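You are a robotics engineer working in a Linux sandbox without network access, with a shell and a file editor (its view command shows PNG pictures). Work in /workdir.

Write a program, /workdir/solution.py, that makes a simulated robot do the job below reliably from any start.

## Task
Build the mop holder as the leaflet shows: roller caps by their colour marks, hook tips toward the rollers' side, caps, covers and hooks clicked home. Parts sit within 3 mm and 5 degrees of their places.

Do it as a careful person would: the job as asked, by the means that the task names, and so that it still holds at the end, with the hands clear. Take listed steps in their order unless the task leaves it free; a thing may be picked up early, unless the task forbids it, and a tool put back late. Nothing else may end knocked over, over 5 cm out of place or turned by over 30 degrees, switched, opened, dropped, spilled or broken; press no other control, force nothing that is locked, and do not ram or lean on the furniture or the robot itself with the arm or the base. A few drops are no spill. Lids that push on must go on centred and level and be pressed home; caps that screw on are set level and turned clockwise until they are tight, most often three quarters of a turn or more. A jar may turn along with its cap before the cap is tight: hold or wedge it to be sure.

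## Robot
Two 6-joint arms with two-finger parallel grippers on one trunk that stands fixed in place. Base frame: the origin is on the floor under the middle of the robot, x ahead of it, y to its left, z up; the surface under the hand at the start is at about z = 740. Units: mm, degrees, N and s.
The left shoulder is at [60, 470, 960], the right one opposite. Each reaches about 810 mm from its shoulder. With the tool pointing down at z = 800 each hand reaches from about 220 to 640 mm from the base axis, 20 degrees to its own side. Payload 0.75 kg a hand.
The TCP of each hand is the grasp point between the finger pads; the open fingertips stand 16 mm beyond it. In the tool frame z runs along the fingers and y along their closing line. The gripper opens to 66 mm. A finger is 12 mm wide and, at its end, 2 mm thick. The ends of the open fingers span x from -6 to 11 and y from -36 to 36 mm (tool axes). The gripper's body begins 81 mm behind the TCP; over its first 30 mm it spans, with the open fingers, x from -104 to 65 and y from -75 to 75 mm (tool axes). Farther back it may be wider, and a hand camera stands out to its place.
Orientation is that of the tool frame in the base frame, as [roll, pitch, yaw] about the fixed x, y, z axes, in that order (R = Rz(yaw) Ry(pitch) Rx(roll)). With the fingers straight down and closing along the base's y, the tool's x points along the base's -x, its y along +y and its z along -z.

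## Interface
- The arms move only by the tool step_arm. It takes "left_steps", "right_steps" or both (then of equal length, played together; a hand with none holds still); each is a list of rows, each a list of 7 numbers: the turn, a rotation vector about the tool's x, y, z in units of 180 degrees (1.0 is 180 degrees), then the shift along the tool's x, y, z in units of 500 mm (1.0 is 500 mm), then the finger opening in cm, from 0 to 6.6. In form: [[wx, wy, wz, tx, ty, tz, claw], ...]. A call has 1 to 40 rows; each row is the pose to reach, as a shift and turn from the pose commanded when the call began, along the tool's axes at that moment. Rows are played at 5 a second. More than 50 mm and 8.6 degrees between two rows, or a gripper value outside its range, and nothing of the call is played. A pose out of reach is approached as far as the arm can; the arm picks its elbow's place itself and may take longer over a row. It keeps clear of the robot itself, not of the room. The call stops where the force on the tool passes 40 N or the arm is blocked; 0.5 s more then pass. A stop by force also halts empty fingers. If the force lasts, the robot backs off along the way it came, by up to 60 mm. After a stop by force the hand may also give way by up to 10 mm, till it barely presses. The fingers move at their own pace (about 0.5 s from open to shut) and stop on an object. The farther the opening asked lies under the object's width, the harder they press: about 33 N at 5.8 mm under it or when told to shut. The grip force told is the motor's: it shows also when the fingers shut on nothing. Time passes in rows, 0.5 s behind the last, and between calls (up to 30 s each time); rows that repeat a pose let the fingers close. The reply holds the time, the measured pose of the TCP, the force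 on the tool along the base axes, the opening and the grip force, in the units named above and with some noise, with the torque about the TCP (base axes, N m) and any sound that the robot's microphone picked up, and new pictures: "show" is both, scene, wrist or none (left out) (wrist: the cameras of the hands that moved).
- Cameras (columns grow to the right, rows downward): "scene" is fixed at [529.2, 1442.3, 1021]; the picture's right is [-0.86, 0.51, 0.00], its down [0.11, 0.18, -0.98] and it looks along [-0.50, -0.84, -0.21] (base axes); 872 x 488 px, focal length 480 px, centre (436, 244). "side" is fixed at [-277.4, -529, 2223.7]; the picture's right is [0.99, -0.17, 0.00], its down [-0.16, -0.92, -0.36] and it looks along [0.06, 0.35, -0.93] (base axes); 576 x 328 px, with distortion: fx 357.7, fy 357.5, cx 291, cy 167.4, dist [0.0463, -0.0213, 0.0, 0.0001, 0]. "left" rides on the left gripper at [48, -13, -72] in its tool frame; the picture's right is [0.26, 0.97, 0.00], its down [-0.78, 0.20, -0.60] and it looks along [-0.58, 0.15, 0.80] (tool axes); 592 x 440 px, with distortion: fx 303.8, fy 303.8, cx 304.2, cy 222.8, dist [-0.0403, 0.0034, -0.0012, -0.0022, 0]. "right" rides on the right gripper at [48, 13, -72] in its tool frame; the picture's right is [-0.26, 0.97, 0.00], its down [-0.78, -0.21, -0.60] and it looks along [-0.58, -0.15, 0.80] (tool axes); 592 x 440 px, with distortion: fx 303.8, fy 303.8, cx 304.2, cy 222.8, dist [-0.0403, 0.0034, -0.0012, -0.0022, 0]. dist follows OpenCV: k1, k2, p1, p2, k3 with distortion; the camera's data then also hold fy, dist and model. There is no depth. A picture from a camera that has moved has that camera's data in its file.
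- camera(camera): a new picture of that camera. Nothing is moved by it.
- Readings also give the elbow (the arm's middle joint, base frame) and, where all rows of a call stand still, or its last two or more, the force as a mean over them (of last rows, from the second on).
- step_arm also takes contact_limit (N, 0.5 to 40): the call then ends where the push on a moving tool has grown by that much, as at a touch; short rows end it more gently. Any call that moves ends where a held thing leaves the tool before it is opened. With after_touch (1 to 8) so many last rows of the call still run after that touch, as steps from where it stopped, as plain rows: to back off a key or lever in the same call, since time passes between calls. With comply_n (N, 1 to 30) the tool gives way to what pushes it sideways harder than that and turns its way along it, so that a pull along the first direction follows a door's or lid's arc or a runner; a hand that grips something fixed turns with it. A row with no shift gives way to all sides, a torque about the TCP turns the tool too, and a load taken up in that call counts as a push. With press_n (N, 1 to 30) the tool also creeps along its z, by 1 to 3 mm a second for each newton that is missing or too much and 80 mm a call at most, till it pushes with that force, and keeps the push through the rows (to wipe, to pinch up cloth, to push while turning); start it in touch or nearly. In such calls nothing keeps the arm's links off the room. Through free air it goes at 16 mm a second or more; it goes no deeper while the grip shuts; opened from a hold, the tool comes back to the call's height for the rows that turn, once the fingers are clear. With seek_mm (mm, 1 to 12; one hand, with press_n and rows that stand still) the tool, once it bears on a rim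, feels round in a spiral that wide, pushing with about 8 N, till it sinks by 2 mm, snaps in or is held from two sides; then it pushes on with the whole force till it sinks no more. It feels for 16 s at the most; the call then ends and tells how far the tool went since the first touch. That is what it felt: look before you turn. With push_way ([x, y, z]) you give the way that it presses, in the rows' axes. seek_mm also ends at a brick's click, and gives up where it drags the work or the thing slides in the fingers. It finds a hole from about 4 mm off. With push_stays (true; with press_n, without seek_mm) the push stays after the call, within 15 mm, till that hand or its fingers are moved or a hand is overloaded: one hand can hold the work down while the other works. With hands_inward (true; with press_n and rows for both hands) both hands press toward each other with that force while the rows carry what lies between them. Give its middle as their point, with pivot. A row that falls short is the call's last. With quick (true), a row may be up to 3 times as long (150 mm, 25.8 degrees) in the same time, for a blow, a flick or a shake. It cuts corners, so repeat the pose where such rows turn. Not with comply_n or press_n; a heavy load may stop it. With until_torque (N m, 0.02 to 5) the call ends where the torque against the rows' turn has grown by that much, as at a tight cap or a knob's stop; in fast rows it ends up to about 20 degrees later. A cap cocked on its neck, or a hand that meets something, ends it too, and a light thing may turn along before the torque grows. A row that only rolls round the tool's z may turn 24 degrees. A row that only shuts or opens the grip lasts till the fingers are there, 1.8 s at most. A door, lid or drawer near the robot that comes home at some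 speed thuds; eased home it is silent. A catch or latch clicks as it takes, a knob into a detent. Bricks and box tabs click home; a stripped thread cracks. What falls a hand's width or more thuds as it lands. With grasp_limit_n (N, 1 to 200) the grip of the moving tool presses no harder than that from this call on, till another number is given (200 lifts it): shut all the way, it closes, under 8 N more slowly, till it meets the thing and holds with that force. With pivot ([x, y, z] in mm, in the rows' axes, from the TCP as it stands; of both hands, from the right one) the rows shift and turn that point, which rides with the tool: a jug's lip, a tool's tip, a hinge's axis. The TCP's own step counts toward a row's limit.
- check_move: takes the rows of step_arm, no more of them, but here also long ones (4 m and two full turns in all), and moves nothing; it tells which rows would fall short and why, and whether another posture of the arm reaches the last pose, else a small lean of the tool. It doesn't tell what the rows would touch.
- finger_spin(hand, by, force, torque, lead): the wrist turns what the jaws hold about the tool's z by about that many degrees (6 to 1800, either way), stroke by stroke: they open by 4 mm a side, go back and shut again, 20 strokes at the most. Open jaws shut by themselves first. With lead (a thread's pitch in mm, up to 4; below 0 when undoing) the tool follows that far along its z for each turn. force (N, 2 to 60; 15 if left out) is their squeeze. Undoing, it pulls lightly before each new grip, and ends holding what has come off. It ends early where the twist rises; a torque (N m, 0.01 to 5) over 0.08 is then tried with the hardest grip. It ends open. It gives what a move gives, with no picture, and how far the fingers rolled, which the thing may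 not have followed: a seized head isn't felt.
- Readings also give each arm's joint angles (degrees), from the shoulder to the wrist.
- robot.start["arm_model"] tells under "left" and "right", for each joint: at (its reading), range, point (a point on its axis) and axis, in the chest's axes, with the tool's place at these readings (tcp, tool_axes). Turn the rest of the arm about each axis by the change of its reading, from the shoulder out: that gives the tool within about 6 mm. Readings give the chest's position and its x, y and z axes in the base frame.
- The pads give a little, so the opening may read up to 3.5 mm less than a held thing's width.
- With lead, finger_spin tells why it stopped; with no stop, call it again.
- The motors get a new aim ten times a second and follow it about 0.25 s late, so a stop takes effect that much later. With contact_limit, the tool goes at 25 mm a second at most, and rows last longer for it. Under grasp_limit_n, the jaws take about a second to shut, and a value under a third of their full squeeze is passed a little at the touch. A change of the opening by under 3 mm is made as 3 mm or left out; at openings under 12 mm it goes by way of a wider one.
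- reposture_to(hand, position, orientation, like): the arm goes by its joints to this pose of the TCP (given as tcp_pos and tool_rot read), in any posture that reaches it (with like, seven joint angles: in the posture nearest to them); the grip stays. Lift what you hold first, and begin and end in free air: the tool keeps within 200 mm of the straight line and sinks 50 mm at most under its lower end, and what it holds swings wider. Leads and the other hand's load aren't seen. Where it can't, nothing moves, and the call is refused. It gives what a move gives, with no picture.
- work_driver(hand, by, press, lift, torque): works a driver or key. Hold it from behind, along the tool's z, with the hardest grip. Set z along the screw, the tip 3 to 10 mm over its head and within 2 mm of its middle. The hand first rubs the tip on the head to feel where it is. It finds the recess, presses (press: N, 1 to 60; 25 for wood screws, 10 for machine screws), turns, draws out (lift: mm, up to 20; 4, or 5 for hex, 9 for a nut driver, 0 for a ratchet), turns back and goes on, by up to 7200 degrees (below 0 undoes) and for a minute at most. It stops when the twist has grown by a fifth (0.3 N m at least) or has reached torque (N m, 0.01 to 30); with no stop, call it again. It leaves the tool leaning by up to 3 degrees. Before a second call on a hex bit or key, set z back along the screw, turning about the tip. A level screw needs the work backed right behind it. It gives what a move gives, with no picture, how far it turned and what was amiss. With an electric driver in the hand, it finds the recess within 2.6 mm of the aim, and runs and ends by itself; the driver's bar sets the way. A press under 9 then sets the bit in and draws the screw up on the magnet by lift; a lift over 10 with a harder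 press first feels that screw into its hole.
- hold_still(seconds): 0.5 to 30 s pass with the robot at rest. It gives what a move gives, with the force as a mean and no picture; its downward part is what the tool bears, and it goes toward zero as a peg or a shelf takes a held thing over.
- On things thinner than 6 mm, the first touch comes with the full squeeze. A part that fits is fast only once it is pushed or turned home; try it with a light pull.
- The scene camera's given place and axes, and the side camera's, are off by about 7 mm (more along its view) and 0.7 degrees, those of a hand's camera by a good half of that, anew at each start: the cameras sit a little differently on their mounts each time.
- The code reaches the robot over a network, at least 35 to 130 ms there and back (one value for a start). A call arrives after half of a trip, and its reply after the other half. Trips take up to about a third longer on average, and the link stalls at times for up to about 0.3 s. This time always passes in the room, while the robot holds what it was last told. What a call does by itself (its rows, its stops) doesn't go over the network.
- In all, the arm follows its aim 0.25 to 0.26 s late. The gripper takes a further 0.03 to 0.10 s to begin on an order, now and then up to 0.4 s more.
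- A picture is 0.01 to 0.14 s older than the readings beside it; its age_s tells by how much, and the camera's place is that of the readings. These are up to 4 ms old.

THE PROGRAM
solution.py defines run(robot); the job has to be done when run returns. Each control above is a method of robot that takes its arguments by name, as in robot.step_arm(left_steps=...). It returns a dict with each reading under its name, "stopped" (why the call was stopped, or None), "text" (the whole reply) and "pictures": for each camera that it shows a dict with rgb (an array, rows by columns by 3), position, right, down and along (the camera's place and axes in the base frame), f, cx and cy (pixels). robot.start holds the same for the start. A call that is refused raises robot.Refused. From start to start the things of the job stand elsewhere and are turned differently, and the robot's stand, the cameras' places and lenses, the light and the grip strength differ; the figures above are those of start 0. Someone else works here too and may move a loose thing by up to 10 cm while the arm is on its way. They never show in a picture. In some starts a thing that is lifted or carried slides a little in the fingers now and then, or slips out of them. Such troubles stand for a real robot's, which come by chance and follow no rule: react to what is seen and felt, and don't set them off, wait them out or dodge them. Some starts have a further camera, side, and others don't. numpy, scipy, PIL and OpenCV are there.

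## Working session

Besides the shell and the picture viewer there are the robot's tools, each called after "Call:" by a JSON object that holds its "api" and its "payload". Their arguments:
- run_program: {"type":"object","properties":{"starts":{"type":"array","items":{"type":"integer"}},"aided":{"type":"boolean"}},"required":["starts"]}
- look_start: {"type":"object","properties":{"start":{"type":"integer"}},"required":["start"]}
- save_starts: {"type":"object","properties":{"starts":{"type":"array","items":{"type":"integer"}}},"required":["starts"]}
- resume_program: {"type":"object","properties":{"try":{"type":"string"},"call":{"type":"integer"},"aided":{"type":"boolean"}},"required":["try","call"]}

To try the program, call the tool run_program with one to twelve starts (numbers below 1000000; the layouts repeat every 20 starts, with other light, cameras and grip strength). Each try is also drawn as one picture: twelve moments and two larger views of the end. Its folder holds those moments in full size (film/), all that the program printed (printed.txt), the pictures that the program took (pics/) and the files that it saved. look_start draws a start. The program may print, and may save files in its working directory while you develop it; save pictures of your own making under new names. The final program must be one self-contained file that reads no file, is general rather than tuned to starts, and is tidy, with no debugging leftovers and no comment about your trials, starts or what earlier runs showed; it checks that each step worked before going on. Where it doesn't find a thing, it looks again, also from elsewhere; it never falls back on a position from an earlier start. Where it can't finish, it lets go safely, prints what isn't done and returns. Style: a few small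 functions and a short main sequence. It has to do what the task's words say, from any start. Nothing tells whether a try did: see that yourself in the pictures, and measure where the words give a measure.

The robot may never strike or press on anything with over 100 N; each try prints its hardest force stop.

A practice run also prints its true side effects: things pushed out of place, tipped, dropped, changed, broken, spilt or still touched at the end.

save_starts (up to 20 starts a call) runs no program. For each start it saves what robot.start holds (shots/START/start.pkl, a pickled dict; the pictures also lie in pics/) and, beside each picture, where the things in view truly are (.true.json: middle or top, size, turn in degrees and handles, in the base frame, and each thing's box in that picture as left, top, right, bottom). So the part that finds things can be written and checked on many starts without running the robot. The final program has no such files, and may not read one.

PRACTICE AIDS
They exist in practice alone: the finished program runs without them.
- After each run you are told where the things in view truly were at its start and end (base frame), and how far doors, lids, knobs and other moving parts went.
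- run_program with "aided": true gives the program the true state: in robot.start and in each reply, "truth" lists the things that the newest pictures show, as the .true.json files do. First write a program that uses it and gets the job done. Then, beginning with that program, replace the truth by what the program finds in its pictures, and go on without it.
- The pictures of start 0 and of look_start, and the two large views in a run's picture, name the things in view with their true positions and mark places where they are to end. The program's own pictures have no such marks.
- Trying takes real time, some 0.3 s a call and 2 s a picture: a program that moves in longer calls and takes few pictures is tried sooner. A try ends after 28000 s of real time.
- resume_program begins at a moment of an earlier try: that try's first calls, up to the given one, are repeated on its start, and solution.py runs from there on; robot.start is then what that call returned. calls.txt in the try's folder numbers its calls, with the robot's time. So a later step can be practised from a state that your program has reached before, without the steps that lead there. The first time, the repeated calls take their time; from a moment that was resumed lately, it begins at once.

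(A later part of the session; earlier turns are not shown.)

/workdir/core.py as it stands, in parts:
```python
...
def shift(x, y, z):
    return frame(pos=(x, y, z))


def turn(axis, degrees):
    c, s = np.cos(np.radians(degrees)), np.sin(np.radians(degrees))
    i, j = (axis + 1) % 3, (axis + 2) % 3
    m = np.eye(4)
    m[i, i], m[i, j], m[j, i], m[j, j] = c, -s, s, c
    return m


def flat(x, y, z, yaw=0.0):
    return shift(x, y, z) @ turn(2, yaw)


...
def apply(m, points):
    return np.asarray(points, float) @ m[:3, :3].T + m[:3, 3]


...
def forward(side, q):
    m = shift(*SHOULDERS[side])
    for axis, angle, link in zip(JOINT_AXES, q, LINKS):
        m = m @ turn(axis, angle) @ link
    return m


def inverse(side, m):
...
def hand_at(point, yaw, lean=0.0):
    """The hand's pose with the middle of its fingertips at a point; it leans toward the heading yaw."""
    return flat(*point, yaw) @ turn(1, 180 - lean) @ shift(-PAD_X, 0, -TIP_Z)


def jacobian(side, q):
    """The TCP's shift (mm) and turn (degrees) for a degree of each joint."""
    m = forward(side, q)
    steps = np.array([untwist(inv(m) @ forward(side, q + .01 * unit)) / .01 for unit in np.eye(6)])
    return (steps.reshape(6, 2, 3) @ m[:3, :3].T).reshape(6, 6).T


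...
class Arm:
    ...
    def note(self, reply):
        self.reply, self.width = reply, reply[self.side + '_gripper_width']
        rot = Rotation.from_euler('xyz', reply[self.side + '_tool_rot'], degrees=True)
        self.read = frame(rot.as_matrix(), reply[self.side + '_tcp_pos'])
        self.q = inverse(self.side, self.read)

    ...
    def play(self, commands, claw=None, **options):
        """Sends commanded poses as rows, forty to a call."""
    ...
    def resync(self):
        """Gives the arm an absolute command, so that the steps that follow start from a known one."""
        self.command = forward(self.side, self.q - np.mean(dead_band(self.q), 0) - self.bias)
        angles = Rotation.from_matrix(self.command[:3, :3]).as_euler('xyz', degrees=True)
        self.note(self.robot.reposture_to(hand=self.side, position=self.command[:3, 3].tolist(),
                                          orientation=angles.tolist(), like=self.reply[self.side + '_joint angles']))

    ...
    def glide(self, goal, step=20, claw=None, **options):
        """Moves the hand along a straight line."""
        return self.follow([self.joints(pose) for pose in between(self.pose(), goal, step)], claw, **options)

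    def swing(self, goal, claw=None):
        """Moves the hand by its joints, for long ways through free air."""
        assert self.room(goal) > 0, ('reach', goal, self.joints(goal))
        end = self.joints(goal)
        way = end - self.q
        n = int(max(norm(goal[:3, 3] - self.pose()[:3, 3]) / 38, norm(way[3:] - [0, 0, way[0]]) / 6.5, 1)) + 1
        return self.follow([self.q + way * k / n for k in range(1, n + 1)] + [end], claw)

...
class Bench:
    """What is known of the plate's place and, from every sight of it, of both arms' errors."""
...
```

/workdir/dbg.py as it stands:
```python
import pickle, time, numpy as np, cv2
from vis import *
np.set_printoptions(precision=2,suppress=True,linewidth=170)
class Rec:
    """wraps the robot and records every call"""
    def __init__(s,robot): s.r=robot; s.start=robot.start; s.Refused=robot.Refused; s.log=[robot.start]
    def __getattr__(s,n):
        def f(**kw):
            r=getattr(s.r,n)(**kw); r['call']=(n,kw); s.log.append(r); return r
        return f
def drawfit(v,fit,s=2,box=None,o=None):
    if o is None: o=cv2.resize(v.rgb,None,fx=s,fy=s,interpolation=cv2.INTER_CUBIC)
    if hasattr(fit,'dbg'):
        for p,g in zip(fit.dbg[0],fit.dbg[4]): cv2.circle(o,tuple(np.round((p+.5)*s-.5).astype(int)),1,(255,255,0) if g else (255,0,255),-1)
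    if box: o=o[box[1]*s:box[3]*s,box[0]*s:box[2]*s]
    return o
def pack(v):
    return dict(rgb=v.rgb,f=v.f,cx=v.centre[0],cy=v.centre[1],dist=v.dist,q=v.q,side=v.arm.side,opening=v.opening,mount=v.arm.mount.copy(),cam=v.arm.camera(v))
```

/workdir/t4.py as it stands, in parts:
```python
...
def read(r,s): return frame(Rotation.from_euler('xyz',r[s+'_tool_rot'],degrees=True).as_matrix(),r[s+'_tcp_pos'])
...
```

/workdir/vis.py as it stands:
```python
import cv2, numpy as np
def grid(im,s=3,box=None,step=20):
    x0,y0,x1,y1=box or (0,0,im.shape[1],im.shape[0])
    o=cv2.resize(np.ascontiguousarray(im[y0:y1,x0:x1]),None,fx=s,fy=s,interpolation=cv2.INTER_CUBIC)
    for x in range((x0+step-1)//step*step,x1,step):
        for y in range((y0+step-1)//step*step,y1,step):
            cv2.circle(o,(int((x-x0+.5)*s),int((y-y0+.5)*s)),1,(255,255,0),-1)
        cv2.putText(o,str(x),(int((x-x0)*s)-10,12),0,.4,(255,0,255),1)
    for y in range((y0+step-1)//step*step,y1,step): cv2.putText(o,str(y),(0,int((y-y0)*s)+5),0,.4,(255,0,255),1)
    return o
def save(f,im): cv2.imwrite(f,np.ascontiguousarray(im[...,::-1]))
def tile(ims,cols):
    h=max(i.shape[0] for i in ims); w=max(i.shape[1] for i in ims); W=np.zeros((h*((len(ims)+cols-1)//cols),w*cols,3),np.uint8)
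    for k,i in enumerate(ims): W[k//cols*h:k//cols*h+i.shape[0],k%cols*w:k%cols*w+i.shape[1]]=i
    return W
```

```bash
cd /workdir; cut -c1-400 runs/012_start2/printed.txt | head -32;  head -c 1500 runs/012_start2/calls.txt | tail -c 700
```

```text
[-51.82  48.39  50.63  -0.32  81.22 -51.97] [51.8 48.3 50.8  0.4 81.1]
joint 2
 0.10 | -0.02 -0.03  0.67 -0.02 -0.50 |  0.00  0.10  0.50  0.00 -0.40 | -1.11 -0.27 -3.20 | -0.43  0.00 -0.52
 0.20 | -0.02  0.03  0.78 -0.02 -0.67 |  0.00  0.10  0.70  0.00 -0.60 | -1.11 -0.27 -4.30 | -0.86  0.00 -1.04
 0.30 |  0.02 -0.09  1.15 -0.02 -0.91 |  0.00  0.10  0.80  0.00 -0.70 | -1.66  0.16 -5.00 | -1.30  0.00 -1.56
 0.40 |  0.01  0.06  1.08  0.04 -0.93 |  0.00  0.10  1.00  0.00 -0.80 | -1.60  0.24 -6.20 | -1.73  0.00 -2.08
 0.50 |  0.01  0.05  1.29 -0.01 -0.70 |  0.00  0.20  1.00 -0.10 -0.50 | -3.28  0.03 -7.10 | -2.17  0.00 -2.60
 0.60 |  0.01  0.03  1.34 -0.01 -0.73 |  0.00  0.20  1.00 -0.10 -0.50 | -3.36  0.10 -7.20 | -2.60  0.00 -3.11
 0.70 |  0.01  0.11  1.82  0.02 -0.93 |  0.00  0.20  1.60 -0.10 -0.70 | -4.94  0.19 -10.40 | -3.04  0.00 -3.63
 0.60 |  0.01  0.12  1.83  0.02 -0.94 |  0.00  0.20  1.60 -0.10 -0.80 | -4.94  0.19 -10.50 | -2.60  0.00 -3.11
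 0.50 |  0.02  0.13  1.78  0.02 -0.91 |  0.00  0.20  1.60 -0.10 -0.80 | -4.88  0.27 -10.40 | -2.17  0.00 -2.60
 0.40 |  0.02  0.16  1.70  0.02 -0.86 |  0.00  0.20  1.50 -0.10 -0.70 | -4.73  0.29 -10.30 | -1.73  0.00 -2.08
 0.30 | -0.00  0.13  1.68  0.05 -1.09 |  0.00  0.30  1.40 -0.10 -0.80 | -3.80  0.19 -9.90 | -1.30  0.00 -1.56
 0.20 |  0.00  0.16  1.60  0.05 -1.04 |  0.00  0.30  1.40 -0.10 -0.80 | -3.66  0.20 -9.80 | -0.86  0.00 -1.04
 0.10 | -0.00  0.18  1.55  0.05 -1.01 |  0.00  0.30  1.40 -0.10 -0.80 | -3.58  0.14 -9.70 | -0.43  0.00 -0.52
 0.00 | -0.03  0.22  1.14  0.09 -0.92 |  0.00  0.30  1.00 -0.10 -0.80 | -2.14  0.03 -8.00 | -0.00 -0.00  0.00
-0.10 | -0.03  0.25  1.05  0.09 -0.87 |  0.00  0.30  1.00 -0.10 -0.80 | -2.00  0.05 -7.90 |  0.43 -0.00  0.52
-0.20 | -0.02  0.27  1.02  0.09 -0.85 |  0.00  0.30  0.90 -0.10 -0.70 | -1.94  0.12 -7.90 |  0.86 -0.00  1.04
-0.20 |  0.00  0.22  1.07  0.03 -0.94 |  0.00  0.30  0.90 -0.10 -0.70 | -1.80  0.14 -7.70 |  0.86 -0.00  1.04
-0.20 | -0.00  0.23  1.01  0.03 -0.89 |  0.00  0.30  0.80 -0.10 -0.70 | -1.72  0.08 -7.50 |  0.86 -0.00  1.04
 0.40 |  0.01  0.29  1.28  0.15 -1.05 |  0.00  0.30  1.20 -0.20 -1.00 | -2.43  0.64 -9.40 | -1.73  0.00 -2.08
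 0.40 | -0.01  0.23  1.38  0.29 -1.08 |  0.00  0.30  1.20 -0.30 -0.90 | -2.68  0.96 -9.40 | -1.73  0.00 -2.08
 0.40 | -0.02  0.24  1.37  0.29 -1.08 |  0.00  0.30  1.20 -0.30 -0.90 | -2.66  0.82 -9.40 | -1.73  0.00 -2.08
 0.00 | -0.02  0.29  1.24  0.28 -0.86 |  0.00  0.30  1.10 -0.30 -0.80 | -2.94  0.79 -9.20 |  0.00  0.00 -0.00
 0.00 | -0.03  0.33  1.15  0.28 -0.80 |  0.00  0.30  1.10 -0.30 -0.80 | -2.79  0.66 -9.10 |  0.00 -0.00 -0.00
 0.00 | -0.03  0.22  1.33  0.29 -1.01 |  0.10  0.30  1.10 -0.30 -0.80 | -2.65  0.68 -9.00 |  0.00 -0.00 -0.00
joint 4
 0.10 | -0.04  0.24  1.28  0.29 -0.99 |  0.10  0.40  1.10 -0.30 -0.80 | -2.57  0.62 -9.00 | -0.35 -0.00 -0.00
 0.20 | -0.06  0.28  1.47  0.29 -1.22 |  0.10  0.40  1.30 -0.30 -1.00 | -2.69  0.46 -10.30 | -0.70 -0.00 -0.01
 0.30 | -0.05  0.29  1.37  0.24 -0.71 |  0.10  0.40  1.20 -0.30 -0.60 | -4.03  0.37 -9.90 | -1.05 -0.00 -0.01
 0.40 | -0.07  0.26  1.39  0.32 -0.76 |  0.10  0.40  1.20 -0.30 -0.60 | -3.89  0.39 -9.70 | -1.39 -0.00 -0.01
 0.50 | -0.04  0.20  1.49  0.26 -0.88 |  0.10  0.40  1.20 -0.30 -0.60 | -3.83  0.47 -9.60 | -1.74 -0.00 -0.01
 s step_arm
20 20.1 s step_arm
21 20.9 s step_arm
22 21.7 s step_arm
23 22.5 s step_arm
24 23.4 s step_arm
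25 24.2 s step_arm
26 24.9 s step_arm
27 25.8 s step_arm
28 26.5 s step_arm
29 27.3 s step_arm
30 28.1 s step_arm
31 28.9 s step_arm
32 29.7 s step_arm
33 30.5 s step_arm
34 31.3 s step_arm
35 32.1 s step_arm
36 32.9 s step_arm
37 33.6 s step_arm
38 34.4 s step_arm
39 35.2 s step_arm
40 36.0 s step_arm
41 37.0 s step_arm
42 37.8 s step_arm
43 38.5 s step_arm
44 39.3 s step_arm
45 40.1 s step_arm
46 40.9 s step_arm
47 41.9 s step_arm
48 42.7 s step_arm
49 43.5 s step_arm
50 44.3 s step_arm
51 45.1 s step_arm
52 45.9 s step_arm
53 46.6 s step_arm
54 46.7 s check_move
55 46.8 s check_move
```

```bash
cd /workdir; cat > solution.py <<'E'
import sys; sys.path.insert(0,'/workdir')
from core import *
from dbg import *
def run(robot):
    B=Bench(robot); L,R=B.arms
    for a in (L,R): a.resync()
    R.swing(hand_at((300,-380,950),0)); a=L
    a.swing(hand_at((400,30,900),0)); a.glide(hand_at((400,30,850),0),6)
    f=lambda x:' '.join('%5.2f'%y for y in x)
    c=inverse('left',a.command); q0=a.q; c0=c.copy(); J=lambda: np.array(a.reply['left_joint angles'])[[0,1,3,4,5]]; j0=J(); T=inv(flat(*a.read[:3,3],a.q[0])); p0=apply(T,a.command[:3,3])
    print(q0,j0)
    for j in (2,4):
        print('joint',j)
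        for d in [0,0]+[.1]*8+[-.1]*10:
            c[j]+=d; m=forward('left',c); a.play([m@turn(2,3),m@turn(2,-3),m]); print('%5.2f'%(c[j]-c0[j]),'|',f((a.q-q0)[:5]),'|',f(J()-j0),'|',f(apply(T,a.read[:3,3])),'|',f(apply(T,a.command[:3,3])-p0))
E
```

```text
(no output)
```

Call:
{"api": "run_program", "payload": {"starts": [2], "aided": true}}

```text
start 2: the program ran to its end; ended at 57 s after 45 calls; force stops 0; side effects: none; picture: runs/013_start2/film.png
truly, at the start (base frame, mm): mop holder plate middle [475.0, -92.0, 763.0], turned -78.0 degrees; rubber roller middle [316.0, 311.0, 756.0], turned -2.0 degrees; rubber roller middle [339.0, 267.0, 756.0], turned 96.0 degrees; rubber roller middle [323.0, 199.0, 756.0], turned 37.0 degrees; rubber roller middle [393.0, 323.0, 756.0], turned 96.0 degrees; rubber roller middle [398.0, 273.0, 756.0], turned 96.0 degrees; rubber roller middle [404.0, 224.0, 756.0], turned 96.0 degrees; spirit level middle [535.0, -502.0, 751.0], turned -94.0 degrees; red roller cap middle [550.0, 323.0, 752.0], turned -148.0 degrees; red roller cap middle [472.0, 332.0, 752.0], turned 96.0 degrees; blue roller cap middle [543.0, 239.0, 752.0], turned 96.0 degrees; blue roller cap middle [441.0, 243.0, 752.0], turned -2.0 degrees; green roller cap middle [580.0, 277.0, 752.0], turned 97.0 degrees; green roller cap middle [478.0, 282.0, 752.0], turned 96.0 degrees; cloth hook middle [340.0, -396.0, 755.0], turned 21.0 degrees; cloth hook middle [350.0, -453.0, 755.0], turned -149.0 degrees
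truly, at the end (base frame, mm): mop holder plate middle [475.0, -92.0, 763.0], turned -78.0 degrees; rubber roller middle [316.0, 311.0, 756.0], turned -2.0 degrees; rubber roller middle [339.0, 267.0, 756.0], turned 96.0 degrees; rubber roller middle [323.0, 199.0, 756.0], turned 37.0 degrees; rubber roller middle [393.0, 323.0, 756.0], turned 96.0 degrees; rubber roller middle [398.0, 273.0, 756.0], turned 96.0 degrees; rubber roller middle [404.0, 224.0, 756.0], turned 96.0 degrees; spirit level middle [535.0, -502.0, 751.0], turned -94.0 degrees; red roller cap middle [550.0, 323.0, 752.0], turned -148.0 degrees; red roller cap middle [472.0, 332.0, 752.0], turned 96.0 degrees; blue roller cap middle [543.0, 239.0, 752.0], turned 96.0 degrees; blue roller cap middle [441.0, 243.0, 752.0], turned -2.0 degrees; green roller cap middle [580.0, 277.0, 752.0], turned 97.0 degrees; green roller cap middle [478.0, 282.0, 752.0], turned 96.0 degrees; cloth hook middle [340.0, -396.0, 755.0], turned 21.0 degrees; cloth hook middle [350.0, -453.0, 755.0], turned -149.0 degrees
  0.00  0.30  0.60 -0.20 -0.50 | -1.05  0.44 -5.50 |  0.00 -0.00 -0.00
-0.10 | -0.03  0.23  0.66  0.18 -0.65 |  0.00  0.30  0.60 -0.20 -0.50 | -0.97  0.38 -5.60 |  0.43 -0.00  0.52
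-0.20 | -0.01  0.21  0.95  0.18 -0.92 |  0.00  0.30  0.80 -0.20 -0.80 | -1.27  0.49 -6.90 |  0.86 -0.00  1.04
joint 4
 0.00 | -0.02  0.18  1.10  0.18 -1.04 |  0.00  0.30  0.90 -0.20 -0.80 | -1.47  0.39 -7.40 |  0.86 -0.00  1.04
 0.00 | -0.01  0.18  1.17  0.12 -1.20 |  0.00  0.30  0.90 -0.20 -1.00 | -1.25  0.35 -7.80 |  0.86 -0.00  1.04
 0.10 | -0.02  0.26  1.33  0.16 -1.22 |  0.00  0.30  1.30 -0.20 -1.10 | -2.03  0.33 -9.40 |  0.51 -0.00  1.04
 0.20 | -0.02  0.14  1.72  0.16 -1.48 |  0.00  0.30  1.40 -0.20 -1.20 | -2.61  0.40 -10.20 |  0.16 -0.00  1.03
 0.30 |  0.01  0.23  1.32  0.12 -0.89 |  0.00  0.30  1.20 -0.20 -0.80 | -3.05  0.49 -9.00 | -0.19 -0.00  1.03
 0.40 |  0.01  0.25  1.28  0.12 -0.87 |  0.00  0.30  1.20 -0.20 -0.80 | -2.99  0.57 -9.00 | -0.53 -0.00  1.03
 0.50 |  0.01  0.24  1.19  0.13 -0.78 |  0.00  0.30  1.00 -0.20 -0.70 | -2.91  0.51 -8.50 | -0.88 -0.00  1.02
 0.60 |  0.02  0.24  1.24  0.17 -0.60 |  0.00  0.30  1.00 -0.20 -0.40 | -3.72  0.77 -8.70 | -1.23 -0.00  1.02
 0.70 |  0.02  0.24  1.24  0.17 -0.60 |  0.00  0.30  1.00 -0.20 -0.40 | -3.72  0.77 -8.70 | -1.58 -0.00  1.02
 0.80 |  0.04  0.26  1.28  0.07 -0.46 |  0.00  0.30  1.10 -0.20 -0.30 | -4.43  0.68 -9.10 | -1.93 -0.00  1.02
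 0.70 |  0.02  0.26  1.22  0.15 -0.46 |  0.00  0.30  1.00 -0.20 -0.30 | -4.14  0.71 -8.80 | -1.58 -0.00  1.02
 0.60 |  0.04  0.27  1.13  0.09 -0.46 |  0.00  0.30  0.90 -0.20 -0.30 | -3.79  0.69 -8.40 | -1.23 -0.00  1.02
 0.50 | -0.00  0.22  1.11  0.17 -0.46 |  0.00  0.40  0.90 -0.20 -0.30 | -3.63  0.56 -7.90 | -0.88 -0.00  1.02
 0.40 |  0.01  0.17  1.22  0.10 -0.59 |  0.00  0.40  0.90 -0.20 -0.30 | -3.55  0.50 -7.90 | -0.53 -0.00  1.03
 0.30 |  0.01  0.25  0.99  0.11 -0.44 |  0.00  0.40  0.80 -0.20 -0.30 | -3.19  0.47 -7.50 | -0.19 -0.00  1.03
 0.20 | -0.00  0.30  0.75  0.15 -0.54 |  0.00  0.40  0.60 -0.20 -0.40 | -1.91  0.48 -6.80 |  0.16 -0.00  1.03
 0.10 |  0.04  0.35  0.94  0.09 -0.84 |  0.00  0.40  0.90 -0.10 -0.70 | -1.72  0.72 -8.20 |  0.51 -0.00  1.04
 0.00 |  0.04  0.36  0.89  0.08 -0.81 |  0.00  0.40  0.80 -0.10 -0.70 | -1.65  0.66 -8.10 |  0.86 -0.00  1.04
-0.10 |  0.01  0.34  0.93  0.16 -0.89 |  0.00  0.40  0.80 -0.10 -0.70 | -1.51  0.67 -8.10 |  1.21 -0.00  1.05
-0.20 |  0.02  0.30  0.95  0.06 -1.18 |  0.00  0.40  0.80 -0.10 -1.10 | -0.55  0.43 -7.90 |  1.56 -0.00  1.06
```

```bash
cd /workdir; cut -c1-400 runs/013_start2/printed.txt | head -30
```

```text
[-51.82  48.39  50.63  -0.32  81.22 -51.97] [51.8 48.3 50.8  0.4 81.1]
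joint 2
 0.00 | -0.05 -0.05  1.25  0.20 -1.11 |  0.00  0.10  1.10 -0.20 -0.90 | -1.52  0.17 -6.00 |  0.00 -0.00 -0.00
 0.00 | -0.03 -0.04  1.18  0.14 -1.12 |  0.00  0.10  1.00 -0.20 -0.90 | -1.16  0.15 -5.70 |  0.00 -0.00 -0.00
 0.10 |  0.03 -0.04  1.44  0.20 -1.30 |  0.00  0.10  1.20 -0.30 -1.10 | -1.68  0.94 -7.00 | -0.43  0.00 -0.52
 0.20 |  0.02  0.09  1.37  0.18 -1.22 |  0.00  0.10  1.30 -0.20 -1.10 | -1.88  0.84 -7.90 | -0.86  0.00 -1.04
 0.30 | -0.01  0.02  1.59  0.16 -1.24 |  0.00  0.10  1.40 -0.20 -1.10 | -2.69  0.46 -8.40 | -1.30  0.00 -1.56
 0.40 |  0.00  0.03  1.70  0.14 -1.22 |  0.00  0.10  1.60 -0.20 -1.20 | -3.27  0.53 -9.10 | -1.73  0.00 -2.08
 0.50 |  0.00  0.01  1.81  0.14 -1.30 |  0.00  0.10  1.60 -0.20 -1.20 | -3.41  0.52 -9.40 | -2.17  0.00 -2.60
 0.60 |  0.01  0.05  1.87  0.28 -1.39 |  0.00  0.10  1.70 -0.30 -1.20 | -3.48  1.08 -10.10 | -2.60  0.00 -3.11
 0.70 | -0.05  0.06  1.61  0.24 -0.86 |  0.10  0.10  1.50 -0.30 -0.80 | -4.17  0.36 -8.90 | -3.04  0.00 -3.63
 0.80 | -0.05  0.08  1.91  0.17 -1.11 |  0.10  0.20  1.80 -0.30 -1.00 | -4.64  0.09 -10.60 | -3.48  0.00 -4.15
 0.70 | -0.06  0.07  1.95  0.17 -1.14 |  0.10  0.20  1.80 -0.20 -1.00 | -4.70  0.01 -10.70 | -3.04  0.00 -3.63
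 0.60 | -0.07  0.03  1.62  0.10 -0.85 |  0.10  0.20  1.30 -0.20 -0.60 | -4.17 -0.28 -8.60 | -2.60  0.00 -3.11
 0.50 | -0.07  0.04  1.63  0.10 -0.87 |  0.10  0.20  1.30 -0.10 -0.60 | -4.17 -0.28 -8.70 | -2.17  0.00 -2.60
 0.40 | -0.06  0.13  1.58  0.12 -1.05 |  0.10  0.20  1.40 -0.10 -0.90 | -3.47 -0.20 -9.40 | -1.73  0.00 -2.08
 0.30 | -0.03  0.18  1.49  0.00 -1.17 |  0.10  0.20  1.40 -0.10 -1.00 | -2.75 -0.26 -9.40 | -1.30  0.00 -1.56
 0.20 | -0.04  0.15  1.09  0.08 -0.80 |  0.10  0.20  0.90 -0.10 -0.60 | -2.20 -0.05 -7.10 | -0.86  0.00 -1.04
 0.10 | -0.02  0.20  0.85  0.02 -0.69 |  0.00  0.20  0.80 -0.10 -0.60 | -1.62 -0.12 -6.30 | -0.43  0.00 -0.52
 0.00 | -0.02  0.20  0.69  0.18 -0.65 |  0.00  0.30  0.60 -0.20 -0.50 | -1.05  0.44 -5.50 |  0.00 -0.00 -0.00
-0.10 | -0.03  0.23  0.66  0.18 -0.65 |  0.00  0.30  0.60 -0.20 -0.50 | -0.97  0.38 -5.60 |  0.43 -0.00  0.52
-0.20 | -0.01  0.21  0.95  0.18 -0.92 |  0.00  0.30  0.80 -0.20 -0.80 | -1.27  0.49 -6.90 |  0.86 -0.00  1.04
joint 4
 0.00 | -0.02  0.18  1.10  0.18 -1.04 |  0.00  0.30  0.90 -0.20 -0.80 | -1.47  0.39 -7.40 |  0.86 -0.00  1.04
 0.00 | -0.01  0.18  1.17  0.12 -1.20 |  0.00  0.30  0.90 -0.20 -1.00 | -1.25  0.35 -7.80 |  0.86 -0.00  1.04
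 0.10 | -0.02  0.26  1.33  0.16 -1.22 |  0.00  0.30  1.30 -0.20 -1.10 | -2.03  0.33 -9.40 |  0.51 -0.00  1.04
 0.20 | -0.02  0.14  1.72  0.16 -1.48 |  0.00  0.30  1.40 -0.20 -1.20 | -2.61  0.40 -10.20 |  0.16 -0.00  1.03
 0.30 |  0.01  0.23  1.32  0.12 -0.89 |  0.00  0.30  1.20 -0.20 -0.80 | -3.05  0.49 -9.00 | -0.19 -0.00  1.03
 0.40 |  0.01  0.25  1.28  0.12 -0.87 |  0.00  0.30  1.20 -0.20 -0.80 | -2.99  0.57 -9.00 | -0.53 -0.00  1.03
 0.50 |  0.01  0.24  1.19  0.13 -0.78 |  0.00  0.30  1.00 -0.20 -0.70 | -2.91  0.51 -8.50 | -0.88 -0.00  1.02
```

```bash
cd /workdir; cat > solution.py <<'E'
import sys; sys.path.insert(0,'/workdir')
from core import *
from dbg import *
def run(robot):
    B=Bench(robot); L,R=B.arms
    for a in (L,R): a.resync()
    R.swing(hand_at((300,-380,950),0)); a=L
    f=lambda x:' '.join('%5.2f'%y for y in x)
    def p(tag):
        r=a.reply; J=jacobian('left',a.q); tau=-(np.degrees(J[:3].T)/1000@r['left_force']+J[3:].T@r['left_wrist_torque'])
        print('%7s'%tag,'q-c',f((a.q-inverse('left',a.command))[:5]),'| tau',f(tau[:5]),'|',f(apply(T,a.read[:3,3])-apply(T,a.command[:3,3])),r['clock'])
    for xy in ((400,30),(330,170)):
        a.swing(hand_at((*xy,900),0)); a.glide(hand_at((*xy,850),0),6); T=inv(flat(*a.read[:3,3],a.q[0])); m=a.command.copy(); p('glide')
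        for k in range(3): a.note(robot.hold_still(seconds=2)); p('hold')
        for k in range(2): a.play([m]*3); p('same')
        for k in range(3): a.play([m@turn(2,3),m@turn(2,-3),m]); p('roll')
        d=T[0,:3]
        for tag,v in (('z',(0,0,1)),('rad',d),('tan',T[1,:3])):
            for sg in (1,1,-1,-1):
                a.play([shift(*(3*sg*np.array(v)))@m,m,m]); p(tag+'%+d'%sg)
        ang=Rotation.from_matrix(m[:3,:3]).as_euler('xyz',degrees=True)
        a.note(robot.reposture_to(hand='left',position=m[:3,3].tolist(),orientation=ang.tolist(),like=a.reply['left_joint angles'])); p('repost')
        for k in range(2): a.play([m]*3); p('same')
        a.play([m@turn(2,3),m@turn(2,-3),m]); p('roll')
E
```

```text
(no output)
```

Call:
{"api": "run_program", "payload": {"starts": [2], "aided": true}}

```text
start 2: the program ran to its end; ended at 77 s after 55 calls; force stops 0; side effects: none; picture: runs/014_start2/film.png
truly, at the start (base frame, mm): mop holder plate middle [475.0, -92.0, 763.0], turned -78.0 degrees; rubber roller middle [316.0, 311.0, 756.0], turned -2.0 degrees; rubber roller middle [339.0, 267.0, 756.0], turned 96.0 degrees; rubber roller middle [323.0, 199.0, 756.0], turned 37.0 degrees; rubber roller middle [393.0, 323.0, 756.0], turned 96.0 degrees; rubber roller middle [398.0, 273.0, 756.0], turned 96.0 degrees; rubber roller middle [404.0, 224.0, 756.0], turned 96.0 degrees; spirit level middle [535.0, -502.0, 751.0], turned -94.0 degrees; red roller cap middle [550.0, 323.0, 752.0], turned -148.0 degrees; red roller cap middle [472.0, 332.0, 752.0], turned 96.0 degrees; blue roller cap middle [543.0, 239.0, 752.0], turned 96.0 degrees; blue roller cap middle [441.0, 243.0, 752.0], turned -2.0 degrees; green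 roller cap middle [580.0, 277.0, 752.0], turned 97.0 degrees; green roller cap middle [478.0, 282.0, 752.0], turned 96.0 degrees; cloth hook middle [340.0, -396.0, 755.0], turned 21.0 degrees; cloth hook middle [350.0, -453.0, 755.0], turned -149.0 degrees
truly, at the end (base frame, mm): mop holder plate middle [475.0, -92.0, 763.0], turned -78.0 degrees; rubber roller middle [316.0, 311.0, 756.0], turned -2.0 degrees; rubber roller middle [339.0, 267.0, 756.0], turned 96.0 degrees; rubber roller middle [323.0, 199.0, 756.0], turned 37.0 degrees; rubber roller middle [393.0, 323.0, 756.0], turned 96.0 degrees; rubber roller middle [398.0, 273.0, 756.0], turned 96.0 degrees; rubber roller middle [404.0, 224.0, 756.0], turned 96.0 degrees; spirit level middle [535.0, -502.0, 751.0], turned -94.0 degrees; red roller cap middle [550.0, 323.0, 752.0], turned -148.0 degrees; red roller cap middle [472.0, 332.0, 752.0], turned 96.0 degrees; blue roller cap middle [543.0, 239.0, 752.0], turned 96.0 degrees; blue roller cap middle [441.0, 243.0, 752.0], turned -2.0 degrees; green roller cap middle [580.0, 277.0, 752.0], turned 97.0 degrees; green roller cap middle [478.0, 282.0, 752.0], turned 96.0 degrees; cloth hook middle [340.0, -396.0, 755.0], turned 21.0 degrees; cloth hook middle [350.0, -453.0, 755.0], turned -149.0 degrees
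05 | -1.05 -0.47 -0.34 44.9
   hold q-c -0.16  0.06  0.11  0.22  0.15 | tau -0.20  0.95  0.57 -0.06 -0.14 | -1.33 -0.48 -0.94 47.5
   hold q-c -0.07  0.22  0.19 -0.04 -0.03 | tau -0.20  0.57  0.03  0.01 -0.27 | -1.46 -0.63 -2.44 50.1
   hold q-c -0.10  0.27  0.21  0.04 -0.02 | tau  0.39  0.57  0.07  0.21 -0.25 | -1.68 -0.57 -2.84 52.7
   same q-c -0.10  0.25  0.25  0.04 -0.03 | tau -0.14  0.43  0.34  0.03  0.05 | -1.82 -0.58 -2.84 53.9
   same q-c -0.09  0.25  0.28  0.04 -0.07 | tau -0.54 -0.36 -0.76 -0.21 -0.38 | -1.90 -0.51 -3.04 55.0
   roll q-c -0.09  0.29  0.24  0.12  0.00 | tau -0.36 -0.12 -0.76 -0.07 -0.44 | -1.98 -0.30 -3.14 56.2
   roll q-c -0.07  0.30  0.25  0.12 -0.02 | tau -0.12  0.94  0.46  0.01 -0.08 | -1.98 -0.16 -3.24 57.4
   roll q-c -0.09  0.29  0.29  0.12 -0.05 | tau  0.24  0.03 -0.56  0.15 -0.37 | -2.12 -0.31 -3.34 58.6
    z+1 q-c -0.04  0.37  0.20  0.11  0.10 | tau  0.12  0.09 -0.24  0.10 -0.24 | -2.20  0.04 -3.54 59.8
    z+1 q-c -0.04  0.35  0.26  0.11  0.21 | tau -0.46 -0.02 -0.86 -0.12 -0.69 | -2.91  0.01 -3.64 61.0
    z-1 q-c -0.08  0.47  0.25  0.11 -0.05 | tau -0.20  0.32 -0.05 -0.02 -0.17 | -2.19 -0.24 -4.44 62.2
    z-1 q-c -0.04  0.52  0.28  0.03 -0.06 | tau -0.12  0.63  0.14  0.02 -0.15 | -2.41 -0.18 -4.94 63.4
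  rad+1 q-c -0.07  0.54  0.18  0.11 -0.05 | tau -0.19  0.15 -0.43 -0.02 -0.29 | -1.84 -0.15 -4.64 64.6
  rad+1 q-c -0.07  0.60  0.09  0.11  0.13 | tau  0.21  0.29  0.62  0.14  0.28 | -1.98 -0.16 -4.64 65.8
  rad-1 q-c -0.05  0.57  0.35  0.10  0.03 | tau  0.19  0.17 -0.30  0.11 -0.22 | -3.26 -0.08 -5.64 67.0
  rad-1 q-c -0.04  0.56  0.42  0.10 -0.03 | tau  0.22 -0.05 -0.48  0.09 -0.28 | -3.48 -0.02 -5.84 68.1
  tan+1 q-c -0.02  0.57  0.38  0.10  0.00 | tau -0.20 -0.46 -1.27 -0.06 -0.60 | -3.34  0.13 -5.74 69.3
  tan+1 q-c  0.01  0.58  0.36  0.10  0.01 | tau  0.04 -0.26 -0.55  0.06 -0.24 | -3.28  0.35 -5.74 70.5
  tan-1 q-c -0.17  0.64  0.23  0.10  0.09 | tau  0.08 -0.11 -0.47  0.07 -0.25 | -2.80 -0.91 -5.54 71.7
  tan-1 q-c -0.11  0.63  0.23  0.10  0.09 | tau  0.10  0.02 -0.40  0.09 -0.35 | -2.82 -0.48 -5.54 72.9
 repost q-c -0.11  0.63  0.23  0.10  0.09 | tau -0.02 -0.03 -0.27  0.03 -0.16 | -2.82 -0.48 -5.54 73.7
   same q-c -0.11  0.64  0.24  0.10  0.07 | tau  0.01  0.40  0.01 -0.00 -0.13 | -2.82 -0.48 -5.64 74.9
   same q-c -0.11  0.64  0.24  0.10  0.07 | tau  0.21 -0.05 -0.04  0.12 -0.01 | -2.82 -0.48 -5.64 76.1
   roll q-c -0.06  0.63  0.31  0.10  0.02 | tau  0.36  0.51  0.36  0.17 -0.04 | -3.05 -0.14 -5.84 77.5
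```

```bash
cd /workdir; cut -c1-400 runs/014_start2/printed.txt | head -28
```

```text
  glide q-c  0.01  0.69 -0.71 -0.17  0.94 | tau  0.16  1.08  1.01 -0.00  0.35 | -1.34 -0.45 -3.13 8.2
   hold q-c -0.00  0.67 -0.44 -0.17  0.69 | tau  0.29  1.04  0.69  0.09  0.08 | -1.61 -0.63 -4.33 10.8
   hold q-c  0.03  0.81 -0.50 -0.19  0.76 | tau  0.13  0.95  0.37  0.03 -0.21 | -1.78 -0.36 -5.33 13.3
   hold q-c  0.02  0.71 -0.17 -0.19  0.53 | tau -0.57  1.51  0.81 -0.22 -0.07 | -2.26 -0.49 -6.03 15.9
   same q-c  0.02  0.86 -0.40 -0.21  0.75 | tau -0.48  1.02  0.54 -0.23 -0.07 | -2.26 -0.49 -6.33 17.1
   same q-c  0.05  0.86 -0.37 -0.20  0.71 | tau  0.15  0.87  0.39  0.06 -0.14 | -2.30 -0.21 -6.53 18.3
   roll q-c  0.05  0.83  0.12 -0.07  0.27 | tau  0.17 -0.12 -0.94  0.05 -0.89 | -2.85  0.22 -8.73 19.5
   roll q-c  0.04  0.86  0.09 -0.07  0.28 | tau -0.16  0.13 -0.60 -0.06 -0.66 | -2.77  0.16 -8.83 20.7
   roll q-c  0.03  0.84  0.14 -0.07  0.25 | tau -0.45  0.24 -0.04 -0.17 -0.21 | -2.83  0.08 -8.93 21.9
    z+1 q-c  0.04  0.87  0.12 -0.07  0.23 | tau  0.22  0.48  0.07  0.10 -0.25 | -2.77  0.16 -9.13 23.0
    z+1 q-c  0.03  0.87  0.26 -0.09  0.24 | tau  0.01  1.07  1.31  0.02  0.65 | -3.39  0.01 -9.83 24.2
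    z-1 q-c  0.04  0.83  0.39 -0.13 -0.08 | tau -0.61 -0.10 -0.32 -0.21 -0.24 | -2.81 -0.06 -10.13 25.4
    z-1 q-c  0.04  0.79  0.47 -0.13 -0.11 | tau  0.37 -1.21 -2.22  0.06 -1.48 | -2.95 -0.08 -10.13 26.6
  rad+1 q-c  0.02  0.98  0.15 -0.09  0.24 | tau -0.13  1.25  1.40 -0.05  0.65 | -3.09 -0.09 -10.33 27.8
  rad+1 q-c  0.07  1.18 -0.37 -0.15  0.48 | tau  0.34  0.15  0.89  0.07  0.76 | -1.99  0.18 -9.63 29.0
  rad-1 q-c  0.04  1.14  0.98 -0.14 -0.33 | tau -0.32 -0.65 -1.15 -0.11 -0.80 | -5.09 -0.05 -16.13 30.2
  rad-1 q-c  0.05  1.11  1.36 -0.14 -0.69 | tau  0.29 -1.26 -1.77  0.10 -1.01 | -5.53  0.04 -17.83 31.4
  tan+1 q-c  0.03  1.12  1.07 -0.12 -0.54 | tau  0.09 -1.22 -1.50  0.07 -0.76 | -4.73 -0.07 -16.43 32.5
  tan+1 q-c  0.04  1.15  0.98 -0.12 -0.48 | tau -0.29 -0.43 -0.25 -0.11 -0.00 | -4.59 -0.06 -16.23 33.7
  tan-1 q-c -0.02  1.05  0.89 -0.10 -0.43 | tau  0.17 -1.54 -1.93  0.06 -1.00 | -4.18 -0.51 -14.83 34.9
  tan-1 q-c -0.02  1.07  0.84 -0.10 -0.40 | tau  0.28 -0.08 -0.03  0.08 -0.01 | -4.11 -0.57 -14.73 36.1
 repost q-c -0.02  1.07  0.84 -0.10 -0.40 | tau -0.10  0.13  0.39 -0.02  0.30 | -4.11 -0.57 -14.73 37.0
   same q-c -0.01  1.06  0.85 -0.10 -0.40 | tau  0.05  0.56  0.66  0.05  0.35 | -4.12 -0.43 -14.73 38.2
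   same q-c -0.01  1.06  0.85 -0.10 -0.40 | tau  0.08  0.32  0.41  0.03  0.22 | -4.12 -0.43 -14.73 39.4
   roll q-c -0.00  1.09  0.76 -0.11 -0.34 | tau  0.08 -0.59 -0.87  0.04 -0.49 | -3.98 -0.41 -14.53 40.7
  glide q-c -0.16 -0.03  0.13  0.22  0.09 | tau  0.09  0.91  0.67  0.04 -0.05 | -1.05 -0.47 -0.34 44.9
   hold q-c -0.16  0.06  0.11  0.22  0.15 | tau -0.20  0.95  0.57 -0.06 -0.14 | -1.33 -0.48 -0.94 47.5
   hold q-c -0.07  0.22  0.19 -0.04 -0.03 | tau -0.20  0.57  0.03  0.01 -0.27 | -1.46 -0.63 -2.44 50.1
```

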